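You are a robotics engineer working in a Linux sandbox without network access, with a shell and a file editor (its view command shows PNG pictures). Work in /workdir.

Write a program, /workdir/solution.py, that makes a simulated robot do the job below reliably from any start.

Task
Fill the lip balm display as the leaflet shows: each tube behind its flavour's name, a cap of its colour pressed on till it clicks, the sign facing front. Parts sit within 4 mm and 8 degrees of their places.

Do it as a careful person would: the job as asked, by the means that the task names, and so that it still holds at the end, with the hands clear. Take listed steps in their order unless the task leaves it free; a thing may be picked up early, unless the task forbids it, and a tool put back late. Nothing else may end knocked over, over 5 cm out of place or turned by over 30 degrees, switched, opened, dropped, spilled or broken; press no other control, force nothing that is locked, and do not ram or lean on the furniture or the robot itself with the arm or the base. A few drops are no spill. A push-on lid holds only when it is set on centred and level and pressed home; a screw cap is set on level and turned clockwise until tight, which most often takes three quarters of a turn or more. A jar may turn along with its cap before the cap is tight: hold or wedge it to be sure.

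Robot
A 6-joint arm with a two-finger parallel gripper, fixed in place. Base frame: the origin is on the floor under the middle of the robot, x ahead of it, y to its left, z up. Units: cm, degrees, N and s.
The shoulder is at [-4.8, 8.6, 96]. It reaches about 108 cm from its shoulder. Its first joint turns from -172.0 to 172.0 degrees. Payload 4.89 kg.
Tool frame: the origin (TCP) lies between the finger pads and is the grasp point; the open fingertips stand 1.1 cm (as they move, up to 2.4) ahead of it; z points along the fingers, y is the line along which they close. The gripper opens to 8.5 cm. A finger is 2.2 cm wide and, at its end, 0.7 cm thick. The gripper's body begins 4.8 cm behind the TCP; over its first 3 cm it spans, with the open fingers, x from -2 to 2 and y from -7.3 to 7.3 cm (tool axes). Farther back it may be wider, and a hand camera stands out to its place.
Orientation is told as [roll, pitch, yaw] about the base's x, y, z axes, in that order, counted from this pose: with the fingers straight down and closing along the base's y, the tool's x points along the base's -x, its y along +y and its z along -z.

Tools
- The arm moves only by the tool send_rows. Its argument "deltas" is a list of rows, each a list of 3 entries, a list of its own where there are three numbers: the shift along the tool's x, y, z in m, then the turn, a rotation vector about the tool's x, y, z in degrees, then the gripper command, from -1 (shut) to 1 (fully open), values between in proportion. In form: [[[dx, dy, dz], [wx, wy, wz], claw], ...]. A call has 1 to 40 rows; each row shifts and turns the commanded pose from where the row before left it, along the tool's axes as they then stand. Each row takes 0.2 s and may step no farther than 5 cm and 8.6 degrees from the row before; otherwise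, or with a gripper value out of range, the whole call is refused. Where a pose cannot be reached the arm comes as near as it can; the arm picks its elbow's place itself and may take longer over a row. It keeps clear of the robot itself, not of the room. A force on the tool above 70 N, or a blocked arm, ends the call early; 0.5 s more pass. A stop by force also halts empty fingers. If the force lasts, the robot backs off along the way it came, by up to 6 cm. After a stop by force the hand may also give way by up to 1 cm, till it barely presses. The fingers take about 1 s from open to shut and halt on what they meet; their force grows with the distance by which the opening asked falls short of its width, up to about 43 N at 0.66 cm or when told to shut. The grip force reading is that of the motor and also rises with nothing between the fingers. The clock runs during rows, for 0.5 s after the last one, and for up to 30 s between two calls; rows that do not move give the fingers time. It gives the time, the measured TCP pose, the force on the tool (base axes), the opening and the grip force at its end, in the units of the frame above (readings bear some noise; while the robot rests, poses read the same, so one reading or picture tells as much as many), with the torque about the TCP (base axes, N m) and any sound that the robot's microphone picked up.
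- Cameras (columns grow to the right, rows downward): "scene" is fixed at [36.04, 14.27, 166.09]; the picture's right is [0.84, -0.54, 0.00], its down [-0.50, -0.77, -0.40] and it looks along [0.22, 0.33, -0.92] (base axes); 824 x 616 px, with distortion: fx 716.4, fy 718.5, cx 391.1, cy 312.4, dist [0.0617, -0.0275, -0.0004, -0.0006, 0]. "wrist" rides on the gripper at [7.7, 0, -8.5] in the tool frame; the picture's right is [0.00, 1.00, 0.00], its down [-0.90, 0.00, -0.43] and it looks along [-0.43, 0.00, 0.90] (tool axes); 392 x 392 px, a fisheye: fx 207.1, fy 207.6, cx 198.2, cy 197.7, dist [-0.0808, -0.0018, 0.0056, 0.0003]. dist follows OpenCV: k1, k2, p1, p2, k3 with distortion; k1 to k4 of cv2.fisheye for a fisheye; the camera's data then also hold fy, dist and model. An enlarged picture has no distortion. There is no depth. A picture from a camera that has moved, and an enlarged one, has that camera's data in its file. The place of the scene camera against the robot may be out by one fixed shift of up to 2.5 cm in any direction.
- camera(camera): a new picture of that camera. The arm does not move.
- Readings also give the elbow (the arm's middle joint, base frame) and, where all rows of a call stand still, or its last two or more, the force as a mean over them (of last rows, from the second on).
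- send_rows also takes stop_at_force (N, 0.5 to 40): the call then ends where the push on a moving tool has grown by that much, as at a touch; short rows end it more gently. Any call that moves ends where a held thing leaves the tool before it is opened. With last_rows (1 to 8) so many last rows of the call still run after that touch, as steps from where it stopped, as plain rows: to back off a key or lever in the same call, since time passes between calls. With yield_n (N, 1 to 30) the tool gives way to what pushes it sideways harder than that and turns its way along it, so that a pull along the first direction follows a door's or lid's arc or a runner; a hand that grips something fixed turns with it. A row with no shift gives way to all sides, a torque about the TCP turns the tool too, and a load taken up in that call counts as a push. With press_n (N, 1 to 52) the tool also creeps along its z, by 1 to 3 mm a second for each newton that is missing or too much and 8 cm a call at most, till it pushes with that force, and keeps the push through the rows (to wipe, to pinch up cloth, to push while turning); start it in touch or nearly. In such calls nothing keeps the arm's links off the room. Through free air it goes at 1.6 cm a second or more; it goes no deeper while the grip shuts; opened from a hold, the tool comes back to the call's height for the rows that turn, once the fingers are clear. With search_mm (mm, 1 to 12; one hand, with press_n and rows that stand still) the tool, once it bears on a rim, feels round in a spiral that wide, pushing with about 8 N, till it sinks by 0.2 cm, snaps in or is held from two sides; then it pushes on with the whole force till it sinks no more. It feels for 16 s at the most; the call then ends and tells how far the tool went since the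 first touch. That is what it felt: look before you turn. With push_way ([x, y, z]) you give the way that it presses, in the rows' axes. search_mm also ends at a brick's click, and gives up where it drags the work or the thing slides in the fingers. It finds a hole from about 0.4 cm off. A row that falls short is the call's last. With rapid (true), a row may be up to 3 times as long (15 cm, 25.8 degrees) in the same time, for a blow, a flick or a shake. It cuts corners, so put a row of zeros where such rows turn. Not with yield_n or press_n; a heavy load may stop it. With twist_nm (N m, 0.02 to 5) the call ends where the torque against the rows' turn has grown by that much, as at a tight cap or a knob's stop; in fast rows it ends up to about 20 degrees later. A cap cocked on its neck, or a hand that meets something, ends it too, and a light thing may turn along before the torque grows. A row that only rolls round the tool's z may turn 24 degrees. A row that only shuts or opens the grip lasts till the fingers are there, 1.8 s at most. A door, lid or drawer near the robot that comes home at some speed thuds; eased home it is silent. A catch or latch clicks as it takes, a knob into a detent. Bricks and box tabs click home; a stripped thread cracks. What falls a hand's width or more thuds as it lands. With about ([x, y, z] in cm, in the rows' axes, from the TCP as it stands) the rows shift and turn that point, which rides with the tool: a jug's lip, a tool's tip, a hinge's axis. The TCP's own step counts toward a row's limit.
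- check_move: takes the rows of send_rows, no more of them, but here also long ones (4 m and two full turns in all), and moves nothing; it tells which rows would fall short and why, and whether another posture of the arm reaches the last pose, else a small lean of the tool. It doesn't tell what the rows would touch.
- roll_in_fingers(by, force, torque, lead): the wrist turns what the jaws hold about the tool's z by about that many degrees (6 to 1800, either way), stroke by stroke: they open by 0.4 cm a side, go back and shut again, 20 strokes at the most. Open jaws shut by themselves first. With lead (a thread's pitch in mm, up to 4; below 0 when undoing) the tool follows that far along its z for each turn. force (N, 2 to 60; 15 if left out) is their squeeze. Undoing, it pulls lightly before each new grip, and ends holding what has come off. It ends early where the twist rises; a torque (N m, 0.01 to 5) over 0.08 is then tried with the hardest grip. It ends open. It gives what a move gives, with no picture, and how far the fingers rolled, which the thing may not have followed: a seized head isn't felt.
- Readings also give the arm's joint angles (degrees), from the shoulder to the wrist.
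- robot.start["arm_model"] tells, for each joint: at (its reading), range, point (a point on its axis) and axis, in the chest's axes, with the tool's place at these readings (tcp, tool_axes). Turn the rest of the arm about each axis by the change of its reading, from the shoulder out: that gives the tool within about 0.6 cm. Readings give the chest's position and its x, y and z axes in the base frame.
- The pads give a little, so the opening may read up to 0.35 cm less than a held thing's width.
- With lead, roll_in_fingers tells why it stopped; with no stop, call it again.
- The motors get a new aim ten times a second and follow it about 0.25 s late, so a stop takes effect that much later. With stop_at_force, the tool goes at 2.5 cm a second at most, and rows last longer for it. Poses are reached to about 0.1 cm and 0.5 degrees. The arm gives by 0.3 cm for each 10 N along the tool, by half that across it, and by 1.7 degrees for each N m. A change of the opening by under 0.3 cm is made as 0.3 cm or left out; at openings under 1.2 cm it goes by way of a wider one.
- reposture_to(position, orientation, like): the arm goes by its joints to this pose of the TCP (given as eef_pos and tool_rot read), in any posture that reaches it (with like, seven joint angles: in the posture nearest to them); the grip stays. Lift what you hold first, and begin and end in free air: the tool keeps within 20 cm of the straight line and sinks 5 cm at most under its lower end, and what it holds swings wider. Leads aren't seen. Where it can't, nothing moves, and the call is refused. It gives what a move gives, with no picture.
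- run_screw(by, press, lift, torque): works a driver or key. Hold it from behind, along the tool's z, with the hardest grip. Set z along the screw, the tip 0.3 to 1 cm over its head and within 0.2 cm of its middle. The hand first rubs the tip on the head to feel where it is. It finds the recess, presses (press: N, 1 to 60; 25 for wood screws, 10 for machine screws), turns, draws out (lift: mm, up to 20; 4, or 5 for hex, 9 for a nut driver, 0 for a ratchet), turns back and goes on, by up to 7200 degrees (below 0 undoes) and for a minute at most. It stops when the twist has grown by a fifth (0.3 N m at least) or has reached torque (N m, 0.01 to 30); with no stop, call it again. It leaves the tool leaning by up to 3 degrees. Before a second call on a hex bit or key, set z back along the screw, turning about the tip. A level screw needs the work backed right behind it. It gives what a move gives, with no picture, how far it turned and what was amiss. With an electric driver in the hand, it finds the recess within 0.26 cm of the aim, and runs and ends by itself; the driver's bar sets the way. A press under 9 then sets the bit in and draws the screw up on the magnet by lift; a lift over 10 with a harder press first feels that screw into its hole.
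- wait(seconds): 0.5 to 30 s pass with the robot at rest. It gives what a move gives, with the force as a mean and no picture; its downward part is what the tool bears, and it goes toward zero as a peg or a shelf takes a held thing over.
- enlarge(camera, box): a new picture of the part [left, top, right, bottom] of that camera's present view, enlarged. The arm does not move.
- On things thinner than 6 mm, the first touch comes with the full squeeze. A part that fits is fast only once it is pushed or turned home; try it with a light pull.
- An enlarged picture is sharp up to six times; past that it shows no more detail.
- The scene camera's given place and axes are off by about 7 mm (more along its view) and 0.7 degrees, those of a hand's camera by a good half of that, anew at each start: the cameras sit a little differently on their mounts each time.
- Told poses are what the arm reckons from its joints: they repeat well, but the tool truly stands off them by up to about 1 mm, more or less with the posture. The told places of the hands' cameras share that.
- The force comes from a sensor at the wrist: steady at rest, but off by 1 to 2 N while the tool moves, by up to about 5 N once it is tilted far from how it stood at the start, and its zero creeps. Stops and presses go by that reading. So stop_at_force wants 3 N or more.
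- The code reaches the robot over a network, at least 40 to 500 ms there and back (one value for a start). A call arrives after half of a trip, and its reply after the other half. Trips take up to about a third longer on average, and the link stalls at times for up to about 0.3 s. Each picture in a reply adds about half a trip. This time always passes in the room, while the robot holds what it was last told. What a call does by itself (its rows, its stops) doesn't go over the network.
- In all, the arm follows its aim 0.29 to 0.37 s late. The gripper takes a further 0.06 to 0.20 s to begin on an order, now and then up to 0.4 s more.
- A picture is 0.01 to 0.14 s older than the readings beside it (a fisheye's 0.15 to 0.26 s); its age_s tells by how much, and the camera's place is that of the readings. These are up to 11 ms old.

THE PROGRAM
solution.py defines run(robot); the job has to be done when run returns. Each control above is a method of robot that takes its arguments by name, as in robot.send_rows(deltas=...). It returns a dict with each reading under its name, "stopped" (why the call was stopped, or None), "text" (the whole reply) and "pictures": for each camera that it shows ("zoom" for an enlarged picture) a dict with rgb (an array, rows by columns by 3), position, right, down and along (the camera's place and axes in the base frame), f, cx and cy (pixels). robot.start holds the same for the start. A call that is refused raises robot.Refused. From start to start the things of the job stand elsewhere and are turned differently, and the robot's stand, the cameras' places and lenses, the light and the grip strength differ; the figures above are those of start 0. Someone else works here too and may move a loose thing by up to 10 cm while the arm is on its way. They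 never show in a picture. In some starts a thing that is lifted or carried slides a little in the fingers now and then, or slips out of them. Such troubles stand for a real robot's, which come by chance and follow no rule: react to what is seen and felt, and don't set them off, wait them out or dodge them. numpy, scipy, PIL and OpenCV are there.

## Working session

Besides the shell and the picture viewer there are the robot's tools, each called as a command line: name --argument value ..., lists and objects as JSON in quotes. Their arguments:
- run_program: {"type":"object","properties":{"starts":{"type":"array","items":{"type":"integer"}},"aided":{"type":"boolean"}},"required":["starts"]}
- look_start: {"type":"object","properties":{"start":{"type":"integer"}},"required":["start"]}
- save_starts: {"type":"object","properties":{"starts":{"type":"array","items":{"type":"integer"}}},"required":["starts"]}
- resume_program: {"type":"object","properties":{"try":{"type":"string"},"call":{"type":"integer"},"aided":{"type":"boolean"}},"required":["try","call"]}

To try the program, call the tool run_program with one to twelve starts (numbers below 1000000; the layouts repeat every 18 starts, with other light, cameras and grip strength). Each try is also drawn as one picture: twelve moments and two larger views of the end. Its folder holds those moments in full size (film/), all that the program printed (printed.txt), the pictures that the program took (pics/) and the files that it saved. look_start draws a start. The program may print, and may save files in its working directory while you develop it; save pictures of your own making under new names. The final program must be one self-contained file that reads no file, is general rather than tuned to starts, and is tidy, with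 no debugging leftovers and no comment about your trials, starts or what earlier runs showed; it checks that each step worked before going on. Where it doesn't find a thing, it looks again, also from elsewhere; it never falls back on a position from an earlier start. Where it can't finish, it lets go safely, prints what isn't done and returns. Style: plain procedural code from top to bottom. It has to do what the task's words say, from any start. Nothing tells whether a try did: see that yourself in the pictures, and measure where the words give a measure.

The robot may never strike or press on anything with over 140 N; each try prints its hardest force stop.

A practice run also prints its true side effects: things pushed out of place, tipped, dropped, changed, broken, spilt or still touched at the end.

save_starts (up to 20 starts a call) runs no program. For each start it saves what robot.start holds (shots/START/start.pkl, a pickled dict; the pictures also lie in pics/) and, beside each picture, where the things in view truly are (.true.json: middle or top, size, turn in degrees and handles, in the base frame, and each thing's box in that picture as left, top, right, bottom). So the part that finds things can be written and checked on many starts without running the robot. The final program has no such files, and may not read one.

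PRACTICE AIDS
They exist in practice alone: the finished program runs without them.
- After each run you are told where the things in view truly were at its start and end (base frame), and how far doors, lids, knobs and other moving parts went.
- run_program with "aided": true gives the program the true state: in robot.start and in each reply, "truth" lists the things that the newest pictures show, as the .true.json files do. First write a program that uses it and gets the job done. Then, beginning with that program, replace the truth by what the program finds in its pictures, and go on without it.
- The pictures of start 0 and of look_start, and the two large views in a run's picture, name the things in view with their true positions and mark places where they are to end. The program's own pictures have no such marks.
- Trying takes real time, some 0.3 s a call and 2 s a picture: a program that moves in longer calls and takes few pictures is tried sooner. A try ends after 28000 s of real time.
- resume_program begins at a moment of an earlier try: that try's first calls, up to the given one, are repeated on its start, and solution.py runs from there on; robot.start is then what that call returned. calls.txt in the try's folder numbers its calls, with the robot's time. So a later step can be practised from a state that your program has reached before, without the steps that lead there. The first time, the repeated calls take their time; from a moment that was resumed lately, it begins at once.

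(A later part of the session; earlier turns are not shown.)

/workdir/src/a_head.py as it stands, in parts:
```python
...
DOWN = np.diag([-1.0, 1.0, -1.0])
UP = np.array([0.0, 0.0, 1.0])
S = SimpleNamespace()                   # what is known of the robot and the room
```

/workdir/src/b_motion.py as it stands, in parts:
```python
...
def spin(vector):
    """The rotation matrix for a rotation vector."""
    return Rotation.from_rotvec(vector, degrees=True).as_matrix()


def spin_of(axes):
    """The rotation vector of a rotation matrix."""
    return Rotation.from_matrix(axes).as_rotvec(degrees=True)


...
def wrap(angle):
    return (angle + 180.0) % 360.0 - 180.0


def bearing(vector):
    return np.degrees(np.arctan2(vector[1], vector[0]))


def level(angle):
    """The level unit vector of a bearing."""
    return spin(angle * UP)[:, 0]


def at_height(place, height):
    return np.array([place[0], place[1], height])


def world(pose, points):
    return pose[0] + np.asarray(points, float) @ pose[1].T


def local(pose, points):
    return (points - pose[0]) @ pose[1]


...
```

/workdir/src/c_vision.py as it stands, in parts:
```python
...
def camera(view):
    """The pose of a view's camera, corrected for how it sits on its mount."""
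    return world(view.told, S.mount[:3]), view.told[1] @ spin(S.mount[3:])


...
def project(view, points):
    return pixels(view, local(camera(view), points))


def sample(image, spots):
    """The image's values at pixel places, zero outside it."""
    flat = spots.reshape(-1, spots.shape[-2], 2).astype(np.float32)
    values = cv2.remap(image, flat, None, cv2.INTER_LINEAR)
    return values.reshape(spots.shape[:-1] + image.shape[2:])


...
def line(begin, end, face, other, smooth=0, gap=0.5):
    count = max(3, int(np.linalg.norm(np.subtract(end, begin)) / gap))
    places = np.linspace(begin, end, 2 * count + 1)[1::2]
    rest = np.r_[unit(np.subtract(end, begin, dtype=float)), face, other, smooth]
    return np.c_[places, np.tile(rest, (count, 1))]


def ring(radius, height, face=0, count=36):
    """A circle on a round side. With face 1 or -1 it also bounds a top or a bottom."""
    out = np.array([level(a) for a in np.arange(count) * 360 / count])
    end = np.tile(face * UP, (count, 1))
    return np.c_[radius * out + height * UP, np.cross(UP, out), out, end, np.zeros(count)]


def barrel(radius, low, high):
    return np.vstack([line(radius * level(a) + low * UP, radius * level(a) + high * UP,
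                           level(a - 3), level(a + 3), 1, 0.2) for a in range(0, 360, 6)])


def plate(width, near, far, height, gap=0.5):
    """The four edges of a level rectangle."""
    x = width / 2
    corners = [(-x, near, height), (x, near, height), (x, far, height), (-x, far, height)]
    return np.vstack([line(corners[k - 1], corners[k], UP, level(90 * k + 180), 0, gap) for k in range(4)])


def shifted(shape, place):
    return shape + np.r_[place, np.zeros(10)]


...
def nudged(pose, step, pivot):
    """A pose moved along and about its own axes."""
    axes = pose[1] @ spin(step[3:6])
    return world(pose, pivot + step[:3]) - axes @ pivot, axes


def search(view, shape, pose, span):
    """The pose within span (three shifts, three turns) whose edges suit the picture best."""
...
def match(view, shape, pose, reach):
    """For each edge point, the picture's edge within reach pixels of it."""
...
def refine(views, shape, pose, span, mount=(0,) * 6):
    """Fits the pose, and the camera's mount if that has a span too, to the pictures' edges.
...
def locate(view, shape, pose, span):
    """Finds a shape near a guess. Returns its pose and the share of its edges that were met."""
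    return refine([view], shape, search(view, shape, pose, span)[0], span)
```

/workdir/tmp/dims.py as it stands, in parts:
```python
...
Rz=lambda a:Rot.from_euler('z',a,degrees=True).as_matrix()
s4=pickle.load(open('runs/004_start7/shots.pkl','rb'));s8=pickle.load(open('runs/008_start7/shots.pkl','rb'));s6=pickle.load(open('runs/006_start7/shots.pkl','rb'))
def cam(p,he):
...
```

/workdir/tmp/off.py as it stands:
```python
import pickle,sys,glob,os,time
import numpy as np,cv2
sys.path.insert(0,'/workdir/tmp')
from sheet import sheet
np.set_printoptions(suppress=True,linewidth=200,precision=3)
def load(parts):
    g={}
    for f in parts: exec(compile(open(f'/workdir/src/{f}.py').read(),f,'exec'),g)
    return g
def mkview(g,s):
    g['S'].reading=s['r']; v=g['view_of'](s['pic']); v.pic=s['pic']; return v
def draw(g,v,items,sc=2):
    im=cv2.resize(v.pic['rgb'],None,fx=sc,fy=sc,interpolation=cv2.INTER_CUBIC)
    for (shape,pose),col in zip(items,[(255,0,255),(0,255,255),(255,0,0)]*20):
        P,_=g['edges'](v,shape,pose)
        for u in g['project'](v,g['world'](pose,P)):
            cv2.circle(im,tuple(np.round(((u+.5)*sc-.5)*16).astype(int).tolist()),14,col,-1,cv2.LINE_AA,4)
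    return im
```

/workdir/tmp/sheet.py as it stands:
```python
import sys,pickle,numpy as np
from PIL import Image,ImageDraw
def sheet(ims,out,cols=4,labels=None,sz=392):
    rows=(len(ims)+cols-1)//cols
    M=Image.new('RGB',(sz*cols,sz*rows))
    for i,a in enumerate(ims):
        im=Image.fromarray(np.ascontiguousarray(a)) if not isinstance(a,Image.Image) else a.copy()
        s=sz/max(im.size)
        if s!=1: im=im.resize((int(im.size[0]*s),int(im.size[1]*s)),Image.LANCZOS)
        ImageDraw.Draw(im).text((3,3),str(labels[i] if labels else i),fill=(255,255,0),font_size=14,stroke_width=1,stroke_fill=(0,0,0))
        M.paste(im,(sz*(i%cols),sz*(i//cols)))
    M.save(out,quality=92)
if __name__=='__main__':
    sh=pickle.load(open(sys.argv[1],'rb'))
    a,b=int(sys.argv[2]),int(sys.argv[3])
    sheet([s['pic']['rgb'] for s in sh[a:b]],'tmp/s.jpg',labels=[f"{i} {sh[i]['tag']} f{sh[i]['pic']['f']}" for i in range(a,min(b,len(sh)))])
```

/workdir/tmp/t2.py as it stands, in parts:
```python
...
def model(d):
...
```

View /workdir/tmp/s.jpg

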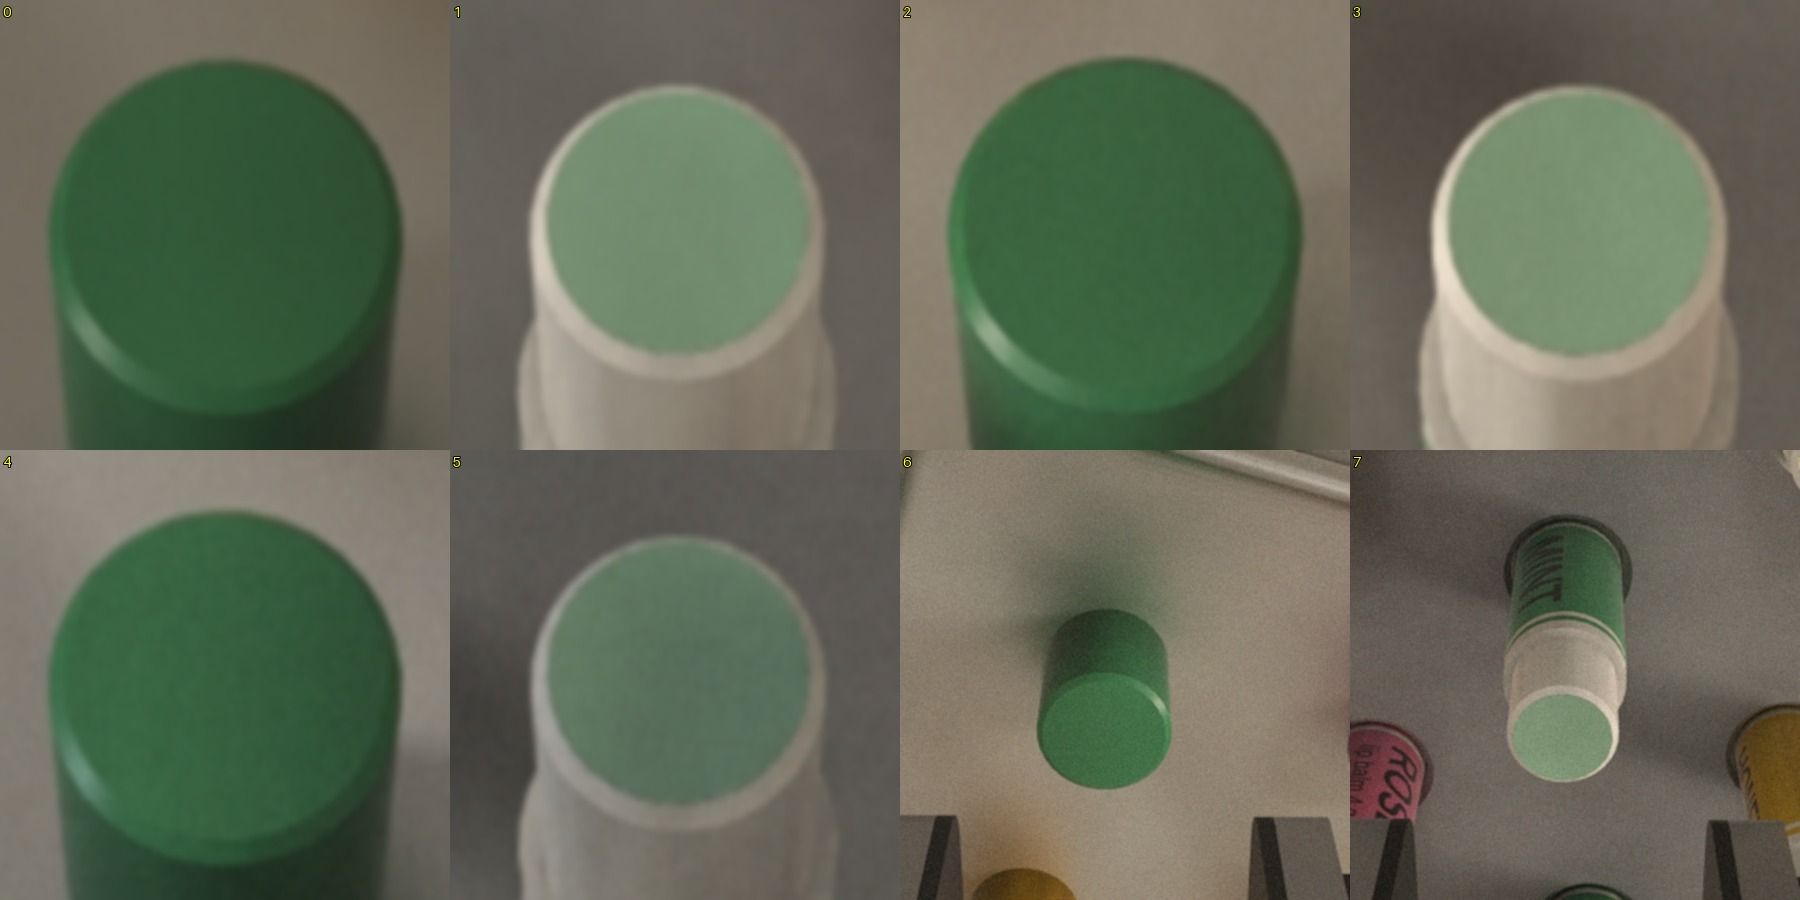

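```bash
cd /workdir && cat > tmp/t4.py <<'E'
from off import *
from scipy.optimize import least_squares
g=load(['a_head','b_motion','c_vision','d_shapes']);globals().update(g)
cal=pickle.load(open('tmp/cal.pkl','rb'))
def bar(r,a,b,n):
    return np.vstack([line(r*level(t)+a*UP,r*level(t)+b*UP,level(t-3),level(t+3),1,(b-a)/(n+.5)) for t in range(0,360,6)])
def cap(d):
    rt,r,hc,h0,r0=d
    return np.vstack([ring(rt,1.8,1),ring(r,hc),ring(r0,h0,-1),bar(r,.1,1.6,8)])
def tube(d,low=True):
    rt,rn,hc,rb,hs,a,b,c,e,f,gg,hk,rk,h0=d
    E=[ring(rt,6.2,1),ring(rn,hc),bar(rn,5.,6.,5),ring(rb,hs),ring(rb,a),ring(rb,b),ring(rb,c),bar(rb,1.7,4.6,12)]
    if low:E+=[ring(rb,e),ring(rb,f),ring(rb,gg),ring(rb,hk),ring(rk,h0,-1)]
    return np.vstack(E)
def fit(model,d,obs,free,prior):
    # obs: list of (views,mount,pose,span)
    for it in range(3):
        m=model(d);J=np.array([(model(d+1e-4*e)[:,:3]-m[:,:3])/1e-4 for e in np.eye(len(d))[free]]);MM=[]
        for o in obs:
            S.mount=o[1]
            if it==0:o[2]=search(o[0][-1],m,o[2],o[3])[0]
            o[2],sh_=refine(o[0],m,o[2],o[3])
            for v in o[0]:
                P,U,N,_=match(v,m,o[2],2. if v.focal[0]>600 else 1.);MM.append((o,v,np.array([np.argmin(np.abs(m[:,:3]-x).sum(1)) for x in P]),U,N))
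            if it==2:print(round(sh_,2),end=' ')
        n=len(free)
        def res(q):
            X=m[:,:3]+np.tensordot(q[:n],J,1);r=[]
            for o,v,i,U,N in MM:
                k=[j for j,x in enumerate(obs) if x is o][0];S.mount=o[1];s=q[n+5*k:n+5*k+5]
                r+=[((project(v,world(nudged(o[2],np.r_[s,0]*o[3],np.zeros(3)),X[i]))-U)*N).sum(1),s*.3]
            return np.concatenate(r+[q[:n]*.1])
        s=least_squares(res,np.zeros(n+5*len(obs)),loss='cauchy',f_scale=.5);d=d.copy();d[free]+=s.x[:n]
    print('med',np.median(abs(s.fun)).round(2),d.round(3));return d
obsC=[];obsT=[]
for k in range(18,27):
    sh=pickle.load(open(f'runs/009_start{k}/shots.pkl','rb'));mt,D=cal[k]
    if len(sh)<17: continue
    for i,nm,H,O in((14,'cap',.4,obsC),(16,'lip balm',.5,obsT)):
        v=mkview(g,sh[i]);T=[t for t in sh[i]['truth'] if t['name'].endswith(nm)]
        t=min(T,key=lambda t:np.linalg.norm(np.array(t['centre'][:2])-v.hand[0][:2]))
        O.append([[v],mt,(at_height(t['centre'],D[0][2]+H),np.eye(3)),np.array([.3,.3,0,0,0,0])])
dc=fit(cap,np.array([.72,.79,1.73,0,.79]),obsC,[0,1,2,3],0)
dt=np.array([.585,.65,6.11,.77,4.8,4.57,4.45,4.32,1.42,1.29,1.17,1.,.72,0.])
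dt=fit(lambda d:tube(d,False),dt,obsT,list(range(8)),0)
for O,m in((obsC,cap(dc)),(obsT,tube(dt,False))):
    z=[]
    for o in O:
        S.mount=o[1];z.append(refine(o[0],m,o[2],[1,1,1,0,0,0])[0][0][2]-o[2][0][2])
    print('free z',np.round(z,3))
s6=pickle.load(open('runs/006_start7/shots.pkl','rb'));S.mount=np.array([-.18,-.29,.49,.22,.04,.25]);ims=[]
for i in(13,15):
    v=mkview(g,s6[i]);p=(world(v.hand,[0,0,5.7]),spin(bearing(-v.hand[1][:,0])*UP));m=tube(dt,False)
    p,s=locate(v,m,p,[.5,.2,.6,0,3,0]);print(s,local(v.hand,p[0]),spin_of(v.hand[1].T@p[1]@DOWN))
    ims.append(draw(g,v,[(tube(dt),p)]))
    e=local(p,camera(v)[0]);d=level(bearing(e));n=np.cross(UP,d);a=np.radians(np.linspace(-25,25,20));h=np.arange(-.3,1.8,.01)
    X=dt[3]*(np.cos(a)[None,:,None]*d+np.sin(a)[None,:,None]*n)+h[:,None,None]*UP
    pr=sample(v.rgb,project(v,world(p,X))).mean(1);gr=np.linalg.norm(np.gradient(pr,axis=0),axis=1)
    print([(round(float(h[i]),2),round(float(gr[i]),1)) for i in range(1,len(h)-1) if gr[i]>gr[i-1] and gr[i]>=gr[i+1] and gr[i]>1.])
for i in(23,25,27):
    v=mkview(g,s6[i]);p=(world(v.hand,[0,0,2.8]),spin(bearing(-v.hand[1][:,0])*UP));m=cap(dc)
    p,s=locate(v,m,p,[.5,.2,.6,0,8,0]);print(s,local(v.hand,p[0]),spin_of(v.hand[1].T@p[1]@DOWN))
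    if i==27:ims.append(draw(g,v,[(m,p)]))
sheet(ims,'tmp/s.jpg',cols=3,sz=660)
E
python3 tmp/t4.py
```

```text
0.88 0.89 0.84 0.82 0.88 0.82 0.8 0.75 0.82 med 0.18 [ 0.731  0.791  1.687 -0.044  0.79 ]
0.9 0.89 0.91 0.89 0.86 0.9 0.84 0.82 0.9 med 0.17 [0.582 0.658 6.138 0.79  4.885 4.662 4.527 4.393 1.42  1.29  1.17  1.    0.72  0.   ]
free z [-0.028 -0.012  0.039 -0.001 -0.034  0.009 -0.052  0.067  0.026]
free z [-0.016 -0.005  0.048 -0.013  0.008 -0.008  0.008 -0.002 -0.016]
0.75 [-0.14  -0.039  6.051] [0.1   0.225 0.   ]
[(-0.26, 1.7), (-0.16, 1.6), (0.1, 13.4), (0.79, 3.5), (0.86, 3.4), (1.28, 15.3), (1.41, 15.7), (1.52, 16.8)]
0.7647058823529411 [-0.273 -0.034  6.075] [-0.1   -1.279  0.001]
[(-0.15, 20.9), (0.59, 1.2), (0.66, 1.6), (1.11, 17.3), (1.24, 17.9), (1.37, 18.6)]
0.7297297297297297 [-0.225 -0.021  3.307] [-0.2    0.598 -0.001]
0.8783783783783784 [-0.199 -0.014  3.351] [-0.1    0.66  -0.001]
0.8333333333333334 [-0.157 -0.033  3.295] [-0.1    0.457 -0.   ]
```

View /workdir/tmp/s.jpg

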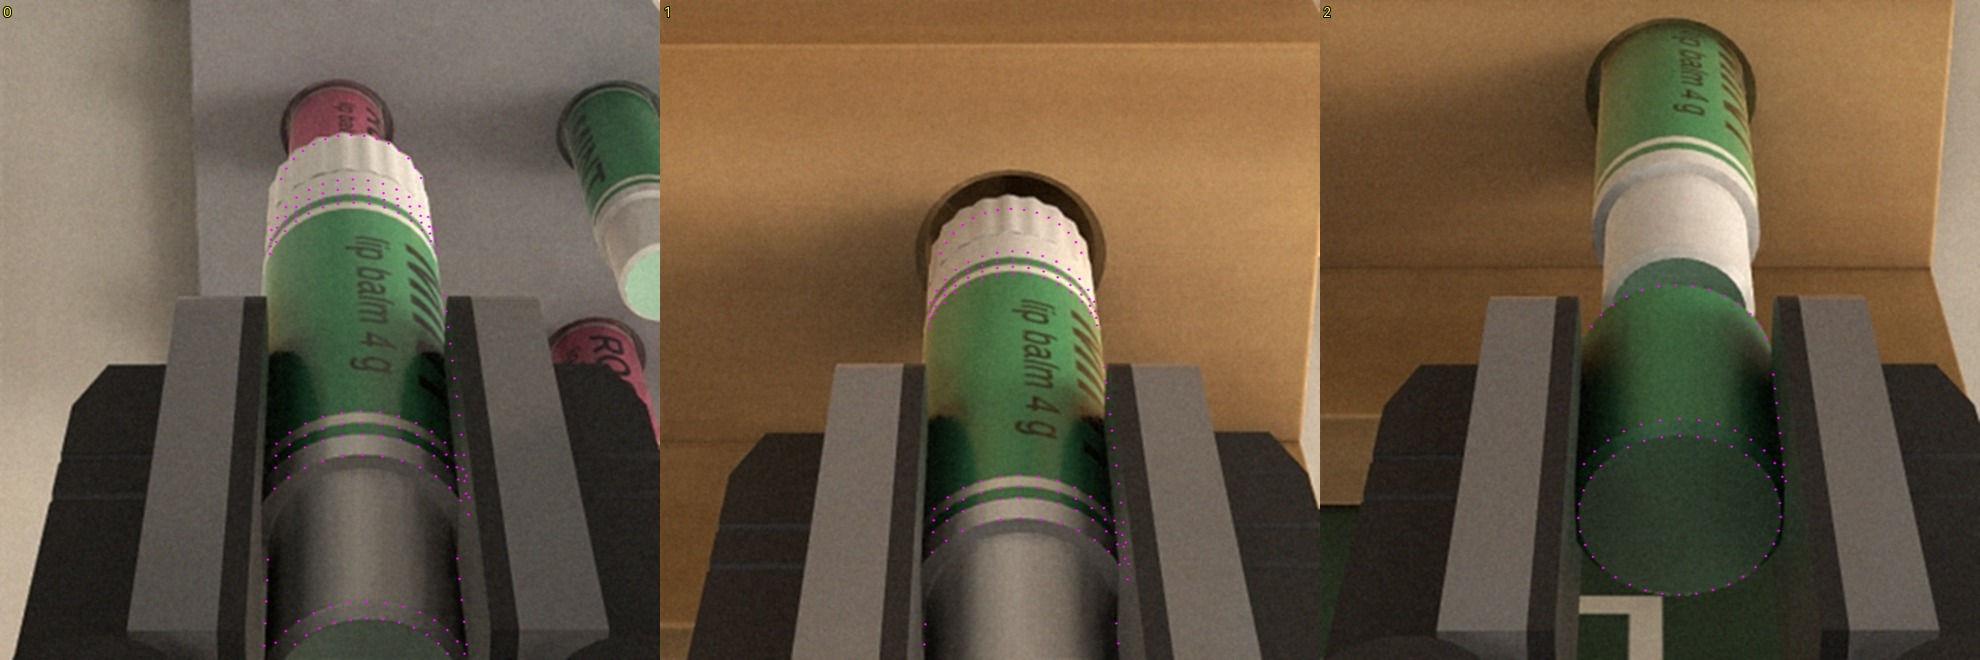

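```bash
cd /workdir && cat > tmp/t5.py <<'E'
from off import *
from scipy.optimize import least_squares
g=load(['a_head','b_motion','c_vision','d_shapes']);globals().update(g)
src=open('tmp/t4.py').read();exec(src[src.index('def fit'):src.index('obsC=')])
cal=pickle.load(open('tmp/cal.pkl','rb'))
s4=pickle.load(open('runs/004_start7/shots.pkl','rb'));s8=pickle.load(open('runs/008_start7/shots.pkl','rb'))
S.mount=np.array([-.18,-.29,.49,.22,.04,.25])
V=[mkview(g,s) for s in s4[2:8]]
D,s=locate(V[0],DISPLAY,(np.array([66.2,39.9,74]),spin(-77.7*UP)),[.5,.5,1,0,0,1]);D,s=refine(V,DISPLAY,D,[1,1,1,0,0,1],[.3]*6);print(D[0],s,S.mount)
ims=[]
for i in range(3):
    v=mkview(g,s8[i]);P=world(D,[0,-1.5,4.6]);e=camera(v)[0]-P;b=bearing(e);r=np.arange(.6,1.15,.005);o=[]
    for a0 in(0,90,180,270):
        X=np.array([P+r[:,None]*level(b+a0+a) for a in range(-15,16,3)]);pr=sample(v.rgb,project(v,X)).mean(0)
        gr=np.linalg.norm(np.gradient(pr,axis=0),axis=1);o.append([(round(float(r[i]),3),round(float(gr[i]),1)) for i in range(1,len(r)-1) if gr[i]>gr[i-1] and gr[i]>=gr[i+1] and gr[i]>.8])
    print(e.round(1),o)
ims=[s8[i]['pic']['rgb'] for i in(0,2,3)]
def L(a,b,f,o,n): return line(a,b,f,o,0,np.linalg.norm(np.subtract(a,b))/(n+.5))
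X_,Y_=np.eye(3)[:2]
def sign(d):
    x,y,z,rx,ry,rz=d;E=[]
    for s in(-1,1):
        E+=[L((-x,s*y,z),(x,s*y,z),UP,s*Y_,26),L((s*x,-y,z),(s*x,y,z),UP,s*X_,5)]
        E+=[L((s*x,t*y,1.6),(s*x,t*y,z),s*X_,t*Y_,10) for t in(-1,1)]
        E+=[L((-rx,s*ry,rz),(rx,s*ry,rz),UP,s*Y_,16),L((s*rx,-ry,rz),(s*rx,ry,rz),UP,s*X_,6)]
    return np.vstack(E)
obs=[]
for k in range(18,27):
    sh=pickle.load(open(f'runs/009_start{k}/shots.pkl','rb'));mt,D=cal[k]
    G=[t for t in sh[0]['truth'] if 'sign' in t['name']][0]
    obs.append([[mkview(g,sh[i]) for i in(11,12,10)],mt,(at_height(G['centre'],D[0][2]+.5),spin(G['yaw']*UP)),np.array([.3,.3,.2,1,0,1.5])])
d=fit(sign,np.array([6.5,.3,7,7.5,1.75,1.5]),obs,list(range(6)),0)
print([ (round(o[2][0][2]-cal[18+i][1][0][2],2),round(np.degrees(o[2][1][2,1]),1)) for i,o in enumerate(obs)])
o=obs[4];S.mount=o[1];ims+=[draw(g,v,[(sign(d),o[2])]) for v in o[0]]
sheet(ims,'tmp/s.jpg',cols=3,sz=600)
E
python3 tmp/t5.py
```

```text
[66.217 39.881 73.536] 0.8838383838383839 [-0.191 -0.317  0.562  0.267  0.052  0.279]
[-7.5 -1.9 15.7] [[(0.81, 14.5), (0.87, 7.9)], [(0.655, 0.9), (0.85, 14.5), (0.965, 3.2)], [(0.76, 1.2), (0.82, 13.5)], [(0.79, 9.5), (0.895, 8.5)]]
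[ 1.8 -7.5 15.7] [[(0.84, 29.6), (0.895, 2.8)], [(0.605, 0.8), (0.62, 0.8), (0.67, 1.1), (0.695, 1.1), (0.765, 1.9), (0.83, 15.6), (0.94, 1.3)], [(0.8, 11.3), (0.96, 11.1)], [(0.715, 1.3), (0.75, 1.7), (0.81, 7.6), (0.92, 11.5)]]
[-0.  -0.3 17.7] [[(0.725, 3.2), (0.795, 12.3), (0.92, 1.5)], [(0.805, 4.5), (0.89, 13.7), (0.995, 1.3)], [(0.735, 4.9), (0.84, 7.0), (0.945, 7.5)], [(0.68, 7.5), (0.75, 4.8), (0.86, 11.7)]]
0.63 0.53 0.52 0.65 0.63 0.56 0.71 0.31 0.59 med 0.26 [6.479 0.282 7.045 7.507 1.802 1.34 ]
[(np.float64(0.42), np.float64(-0.3)), (np.float64(0.46), np.float64(-3.5)), (np.float64(0.41), np.float64(-0.3)), (np.float64(0.45), np.float64(-0.7)), (np.float64(0.42), np.float64(-1.0)), (np.float64(0.41), np.float64(-1.0)), (np.float64(0.43), np.float64(-0.4)), (np.float64(0.4), np.float64(0.7)), (np.float64(0.5), np.float64(-1.0))]
```

View /workdir/tmp/s.jpg

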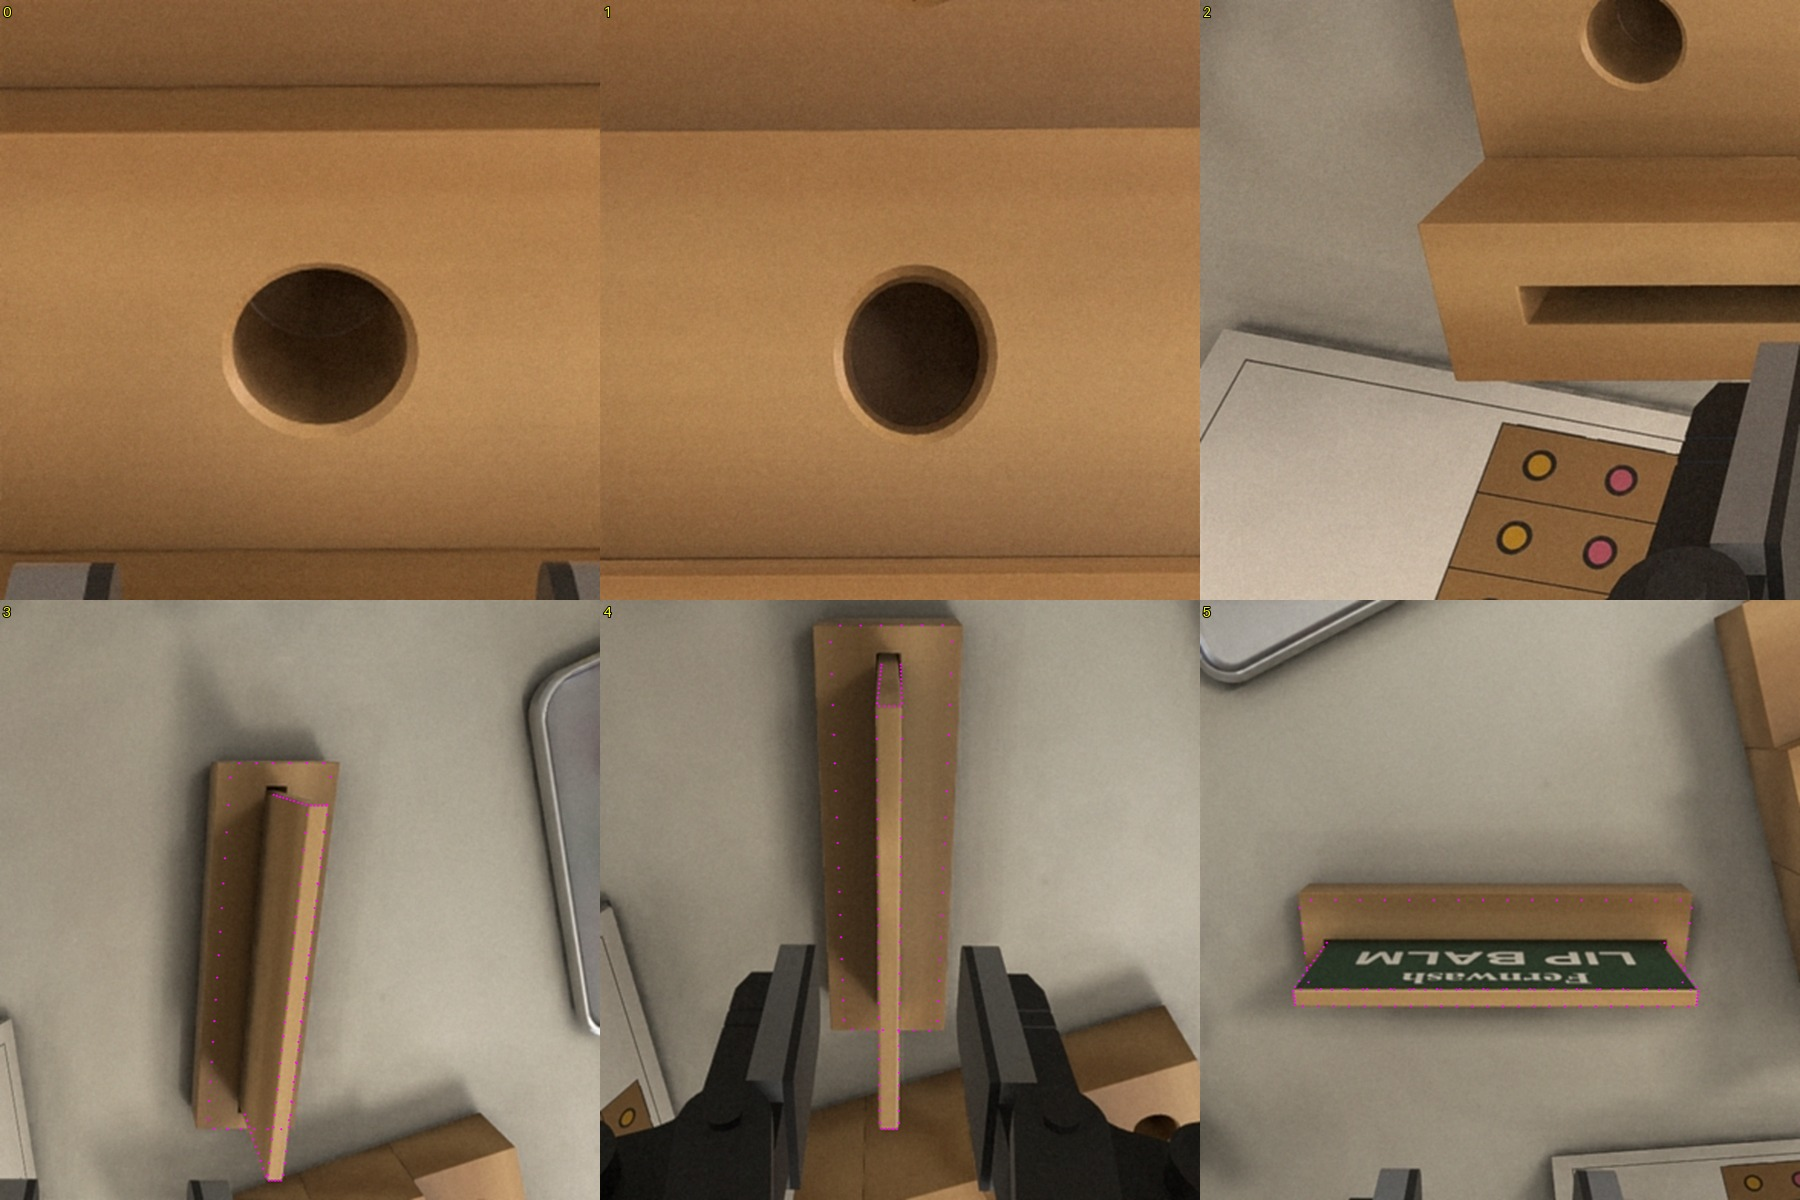

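```bash
cd /workdir && cat > src/d_shapes.py <<'E'

def board(length, thickness, low, high):
    """The top and the upright edges of a standing board."""
    corners = [(x * length / 2, y * thickness / 2, x, y) for x in (-1, 1) for y in (-1, 1)]
    return np.vstack([plate(length, -thickness / 2, thickness / 2, high, 0.25)]
                     + [line((x, y, low), (x, y, high), (a, 0, 0), (0, b, 0), 0, 0.4) for x, y, a, b in corners])


# The display stands on its origin, with x to the right and y to the back as a customer sees it.
ROWS = [(2.9, 5.8), (-1.5, 4.6), (-5.9, 3.4)]       # y and height, in the order of the leaflet
COLUMNS = [-5.0, 0.0, 5.0]
SLOT = np.array([0.0, 6.6, 8.5])
STEPS = np.vstack([plate(16.0, y - 2.2, y + 2.2, z, 1.0) for y, z in ROWS]
                  + [plate(16.0, 5.1, 8.1, 8.5, 1.0), shifted(plate(13.2, -0.35, 0.35, 0.0, 0.3), SLOT)])
DISPLAY = np.vstack([STEPS] + [shifted(ring(0.82, -0.07, 1, 20), [x, y, z]) for y, z in ROWS for x in COLUMNS])
HOLE = np.vstack([ring(0.82, -0.1, 1, 60), ring(0.925, 0.0, 1, 60)])

# Each part stands on its origin. The sign faces its own -y.
TUBE_HEAD = np.vstack([ring(0.582, 6.2, 1), ring(0.658, 6.138), barrel(0.658, 5.0, 6.0), barrel(0.79, 2.2, 4.7)]
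                      + [ring(0.79, z) for z in (4.885, 4.662, 4.527, 4.393)])
TUBE = np.vstack([TUBE_HEAD, ring(0.77, 0.0, -1)] + [ring(0.79, z) for z in (1.2, 1.335, 1.47)])
CAP = np.vstack([ring(0.731, 1.8, 1, 48), ring(0.791, 1.69, 0, 48), ring(0.79, -0.03, -1, 48), barrel(0.79, 0.1, 1.6)])
SIGN = board(13.0, 0.57, 1.7, 7.0)
SIGN_IN_REST = np.vstack([SIGN, plate(15.0, -2.25, 2.25, 1.3)])
E
cat > src/e_find.py <<'E'

# ---------------------------------------------------------------- finding things

def tint(rgb):
    """Hue, saturation and brightness, with the light's colour taken out."""
    hsv = cv2.cvtColor((rgb / S.white).astype(np.float32).reshape(1, -1, 3), cv2.COLOR_RGB2HSV)
    return np.moveaxis(hsv.reshape(np.shape(rgb)), -1, 0)


def coloured(rgb, hue, tolerance, least, most=1.0):
    hues, strength, light = tint(rgb)
    return (np.abs(wrap(hues - hue)) < tolerance) & (strength > least) & (strength <= most) & (light > 8)


def white_of(view):
    """The light's colour: that of the brightest surfaces which do not burn out."""
    rgb = view.rgb[view.rgb.max(2) < 250]
    white = np.median(rgb[rgb.min(1) > np.percentile(rgb.min(1), 85)], axis=0)
    return white / white.mean()


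def from_above(view, middle, radius, cell):
    """The picture laid out on the level plane through middle: the places and their colours."""
    ticks = np.arange(-radius, radius, cell)
    places = middle + np.dstack([*np.meshgrid(ticks, ticks), np.zeros((len(ticks),) * 2)])
    return places, sample(view.rgb, project(view, places))


def peaks(places, response, window, least):
    """The places of the response's local maxima, the strongest first."""
    found = (response == ndimage.maximum_filter(response, window)) & (response > least)
    kept = []
    for place in places[found][np.argsort(-response[found])]:
        if all(np.linalg.norm(place - other) > 1.0 for other in kept):
            kept.append(place)
    return kept


def spot_display(view, tables):
    """The display's likeliest pose in a wide picture, over the given heights of the table."""
    eye = camera(view)[0]
    places, rgb = from_above(view, at_height(eye, np.mean(tables) + 5), 60, 0.5)
    wood = ndimage.uniform_filter(coloured(rgb, 30, 12, 0.25).astype(float), 28)
    guesses = []
    for place in peaks(places, wood, 31, 0.45)[:3]:
        for table in tables:
            middle = eye + (place - eye) * (table + 5 - eye[2]) / (place[2] - eye[2])
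            guesses += [search(view, DISPLAY, (at_height(middle, table), spin(yaw * UP)), [3, 3, 1, 0, 0, 45])
                        for yaw in (0, 90, 180, 270)]
    return max(guesses, key=lambda guess: guess[1], default=(None, 0.0))


def spot_sign(view):
    """Likely poses of the sign in its rest in a wide picture, the best first."""
    places, rgb = from_above(view, at_height(camera(view)[0], S.table + 2.5), 55, 0.5)
    wood = coloured(rgb, 30, 12, 0.25) & (np.abs(local(S.display, places)[..., :2]).max(2) > 9.5)
    guesses = [search(view, SIGN_IN_REST, (at_height(place, S.table + 0.5), np.eye(3)), [4, 4, 0, 0, 0, 90])
               for place in peaks(places, ndimage.gaussian_filter(wood.astype(float), 5), 21, 0.12)[:10]]
    return sorted(guesses, key=lambda guess: -guess[1])


def spot_parts(view, kind, middle, radius):
    """The upright tubes or caps round a place, by the coloured disc on top: (flavour, foot)."""
    places, rgb = from_above(view, at_height(middle, S.table + 0.45 + kind.height), radius, 0.1)
    x, y = np.meshgrid(*[np.arange(-13, 14) * 0.1] * 2)
    apart = np.hypot(x, y) - kind.disc
    inner, outer = apart < -0.12, (apart > 0.15) & (apart < 0.45)
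    kernel = inner / inner.sum() - 1.3 * outer / outer.sum()
    found = []
    for flavour, hue in HUES.items():
        mask = coloured(rgb, hue, 22, *kind.strength).astype(np.float32)
        for top in peaks(places, cv2.filter2D(mask, -1, kernel), 25, kind.least):
            found.append((flavour, top - kind.height * UP))
    return found

E
cat > tmp/t6.py <<'E'
from off import *
g=load(['a_head','b_motion','c_vision','d_shapes','e_find']);globals().update(g)
cal=pickle.load(open('tmp/cal.pkl','rb'))
for k in range(18,27):
    sh=pickle.load(open(f'runs/009_start{k}/shots.pkl','rb'));mt,D=cal[k];S.mount=mt
    v=mkview(g,sh[0]);S.white=white_of(v);print(k,S.white,end=' ')
    o={}
    for i,nm,H in((13,'cap',2.2),(15,'lip balm',6.7)):
        v=mkview(g,sh[i])
        for t in sh[i]['truth']:
            if t['name'].endswith(nm):
                c=sample(v.rgb,project(v,at_height(t['centre'],D[0][2]+H)[None]))[0];o.setdefault(t['name'][:5],[]).append(tint(c))
    v=mkview(g,sh[6]);o['wood']=[tint(c) for c in sample(v.rgb,project(v,world(D,[[2.5,y,z] for y,z in ROWS])))]
    for x in COLUMNS:o[x]=[tint(c) for c in sample(v.rgb,project(v,world(D,[[x+d,-8.1,1.7] for d in(-1.8,1.8,1.9)])))]
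    print({a:(int(np.median(b,0)[0]),round(float(np.median(b,0)[1]),2)) for a,b in sorted(o.items(),key=str)})
    S.mount=np.zeros(6);v=mkview(g,sh[0]);t0=time.time()
    p,s=spot_display(v,[70,72,74,76,78]);print('   disp',round(s,2),(p[0]-D[0]).round(1),round(wrap(bearing(p[1][:,0])-bearing(D[1][:,0])),1),round(time.time()-t0,1),end=' ')
    S.mount=mt;S.display=D;S.table=D[0][2];v=mkview(g,sh[7]);G=[t for t in sh[0]['truth'] if 'sign' in t['name']][0];t0=time.time()
    print('sign',[(round(float(s),2),round(float(np.linalg.norm(p[0][:2]-G['centre'][:2])),1)) for p,s in spot_sign(v)[:3]],round(time.time()-t0,1))
E
python3 tmp/t6.py
```

```text
18 [1.078 1.015 0.907] {'green': (143, 0.47), 'honey': (43, 0.38), 'mint ': (155, 0.21), 'pink ': (341, 0.47), 'rose ': (333, 0.23), 'wood': (31, 0.46), -5.0: (139, 0.36), 0.0: (344, 0.43), 5.0: (39, 0.65)}
   disp 0.73 [0.3 0.2 0.2] 0.8 6.0 sign [(0.59, 0.5), (0.46, 28.3), (0.43, 56.1)] 2.5
19 [1.048 1.005 0.947] {'green': (142, 0.48), 'honey': (44, 0.36), 'mint ': (151, 0.21), 'pink ': (340, 0.46), 'rose ': (338, 0.22), 'wood': (31, 0.48), -5.0: (141, 0.37), 0.0: (342, 0.42), 5.0: (41, 0.64)}
   disp 0.66 [ 0.1 -1.3 -0.1] 0.4 19.1 sign [(0.53, 0.4), (0.49, 66.2), (0.45, 24.7)] 1.2
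20 [1.097 1.014 0.889] {'green': (143, 0.47), 'honey': (43, 0.38), 'mint ': (154, 0.21), 'pink ': (341, 0.47), 'rose ': (332, 0.23), 'wood': (30, 0.48), -5.0: (142, 0.39), 0.0: (340, 0.44), 5.0: (42, 0.68)}
   disp 0.68 [-0.6 -0.2 -0.1] 0.0 13.9 sign [(0.58, 0.7), (0.53, 17.1), (0.49, 66.5)] 1.8
21 [1.049 1.023 0.929] {'green': (145, 0.5), 'honey': (44, 0.36), 'mint ': (154, 0.22), 'pink ': (341, 0.48), 'rose ': (332, 0.22), 'wood': (31, 0.47), -5.0: (138, 0.4), 0.0: (345, 0.45), 5.0: (40, 0.7)}
   disp 0.67 [-0.8 -0.8  0.3] 0.1 18.9 sign [(0.56, 0.6), (0.5, 25.3), (0.46, 64.9)] 1.9
22 [1.062 1.015 0.923] {'green': (144, 0.48), 'honey': (43, 0.37), 'mint ': (154, 0.22), 'pink ': (341, 0.48), 'rose ': (333, 0.23), 'wood': (32, 0.46), -5.0: (139, 0.38), 0.0: (343, 0.43), 5.0: (40, 0.65)}
   disp 0.67 [ 0.5  0.4 -0.2] 0.0 12.3 sign [(0.6, 0.3), (0.52, 24.8), (0.44, 21.3)] 1.1
23 [1.059 1.007 0.934] {'green': (146, 0.47), 'honey': (43, 0.36), 'mint ': (157, 0.22), 'pink ': (340, 0.47), 'rose ': (334, 0.23), 'wood': (31, 0.47), -5.0: (142, 0.38), 0.0: (343, 0.44), 5.0: (40, 0.66)}
   disp 0.71 [ 0.3 -0.1 -0. ] -1.3 5.3 sign [(0.58, 0.5), (0.52, 21.2), (0.47, 26.4)] 1.4
24 [1.088 1.015 0.897] {'green': (141, 0.47), 'honey': (45, 0.37), 'mint ': (154, 0.2), 'pink ': (342, 0.47), 'rose ': (336, 0.22), 'wood': (31, 0.49), -5.0: (139, 0.36), 0.0: (341, 0.45), 5.0: (41, 0.7)}
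   disp 0.63 [ 0.2 -0.2 -0.1] -0.8 7.4 sign [(0.52, 23.9), (0.47, 0.5), (0.39, 34.8)] 1.7
25 [1.048 0.998 0.954] {'green': (144, 0.49), 'honey': (44, 0.39), 'mint ': (154, 0.23), 'pink ': (342, 0.48), 'rose ': (333, 0.24), 'wood': (30, 0.47), -5.0: (137, 0.35), 0.0: (344, 0.44), 5.0: (39, 0.65)}
   disp 0.62 [-0.1 -0.6 -0.1] -0.2 5.4 sign [(0.54, 0.4), (0.53, 25.5), (0.5, 59.7)] 1.3
26 [1.059 1.022 0.919] {'green': (144, 0.48), 'honey': (46, 0.3), 'mint ': (158, 0.21), 'pink ': (339, 0.46), 'rose ': (329, 0.21), 'wood': (31, 0.46), -5.0: (141, 0.37), 0.0: (339, 0.42), 5.0: (41, 0.63)}
   disp 0.69 [-0.1 -0.7  0.4] 0.2 16.9 sign [(0.62, 0.4), (0.5, 21.6), (0.48, 31.6)] 1.0
```

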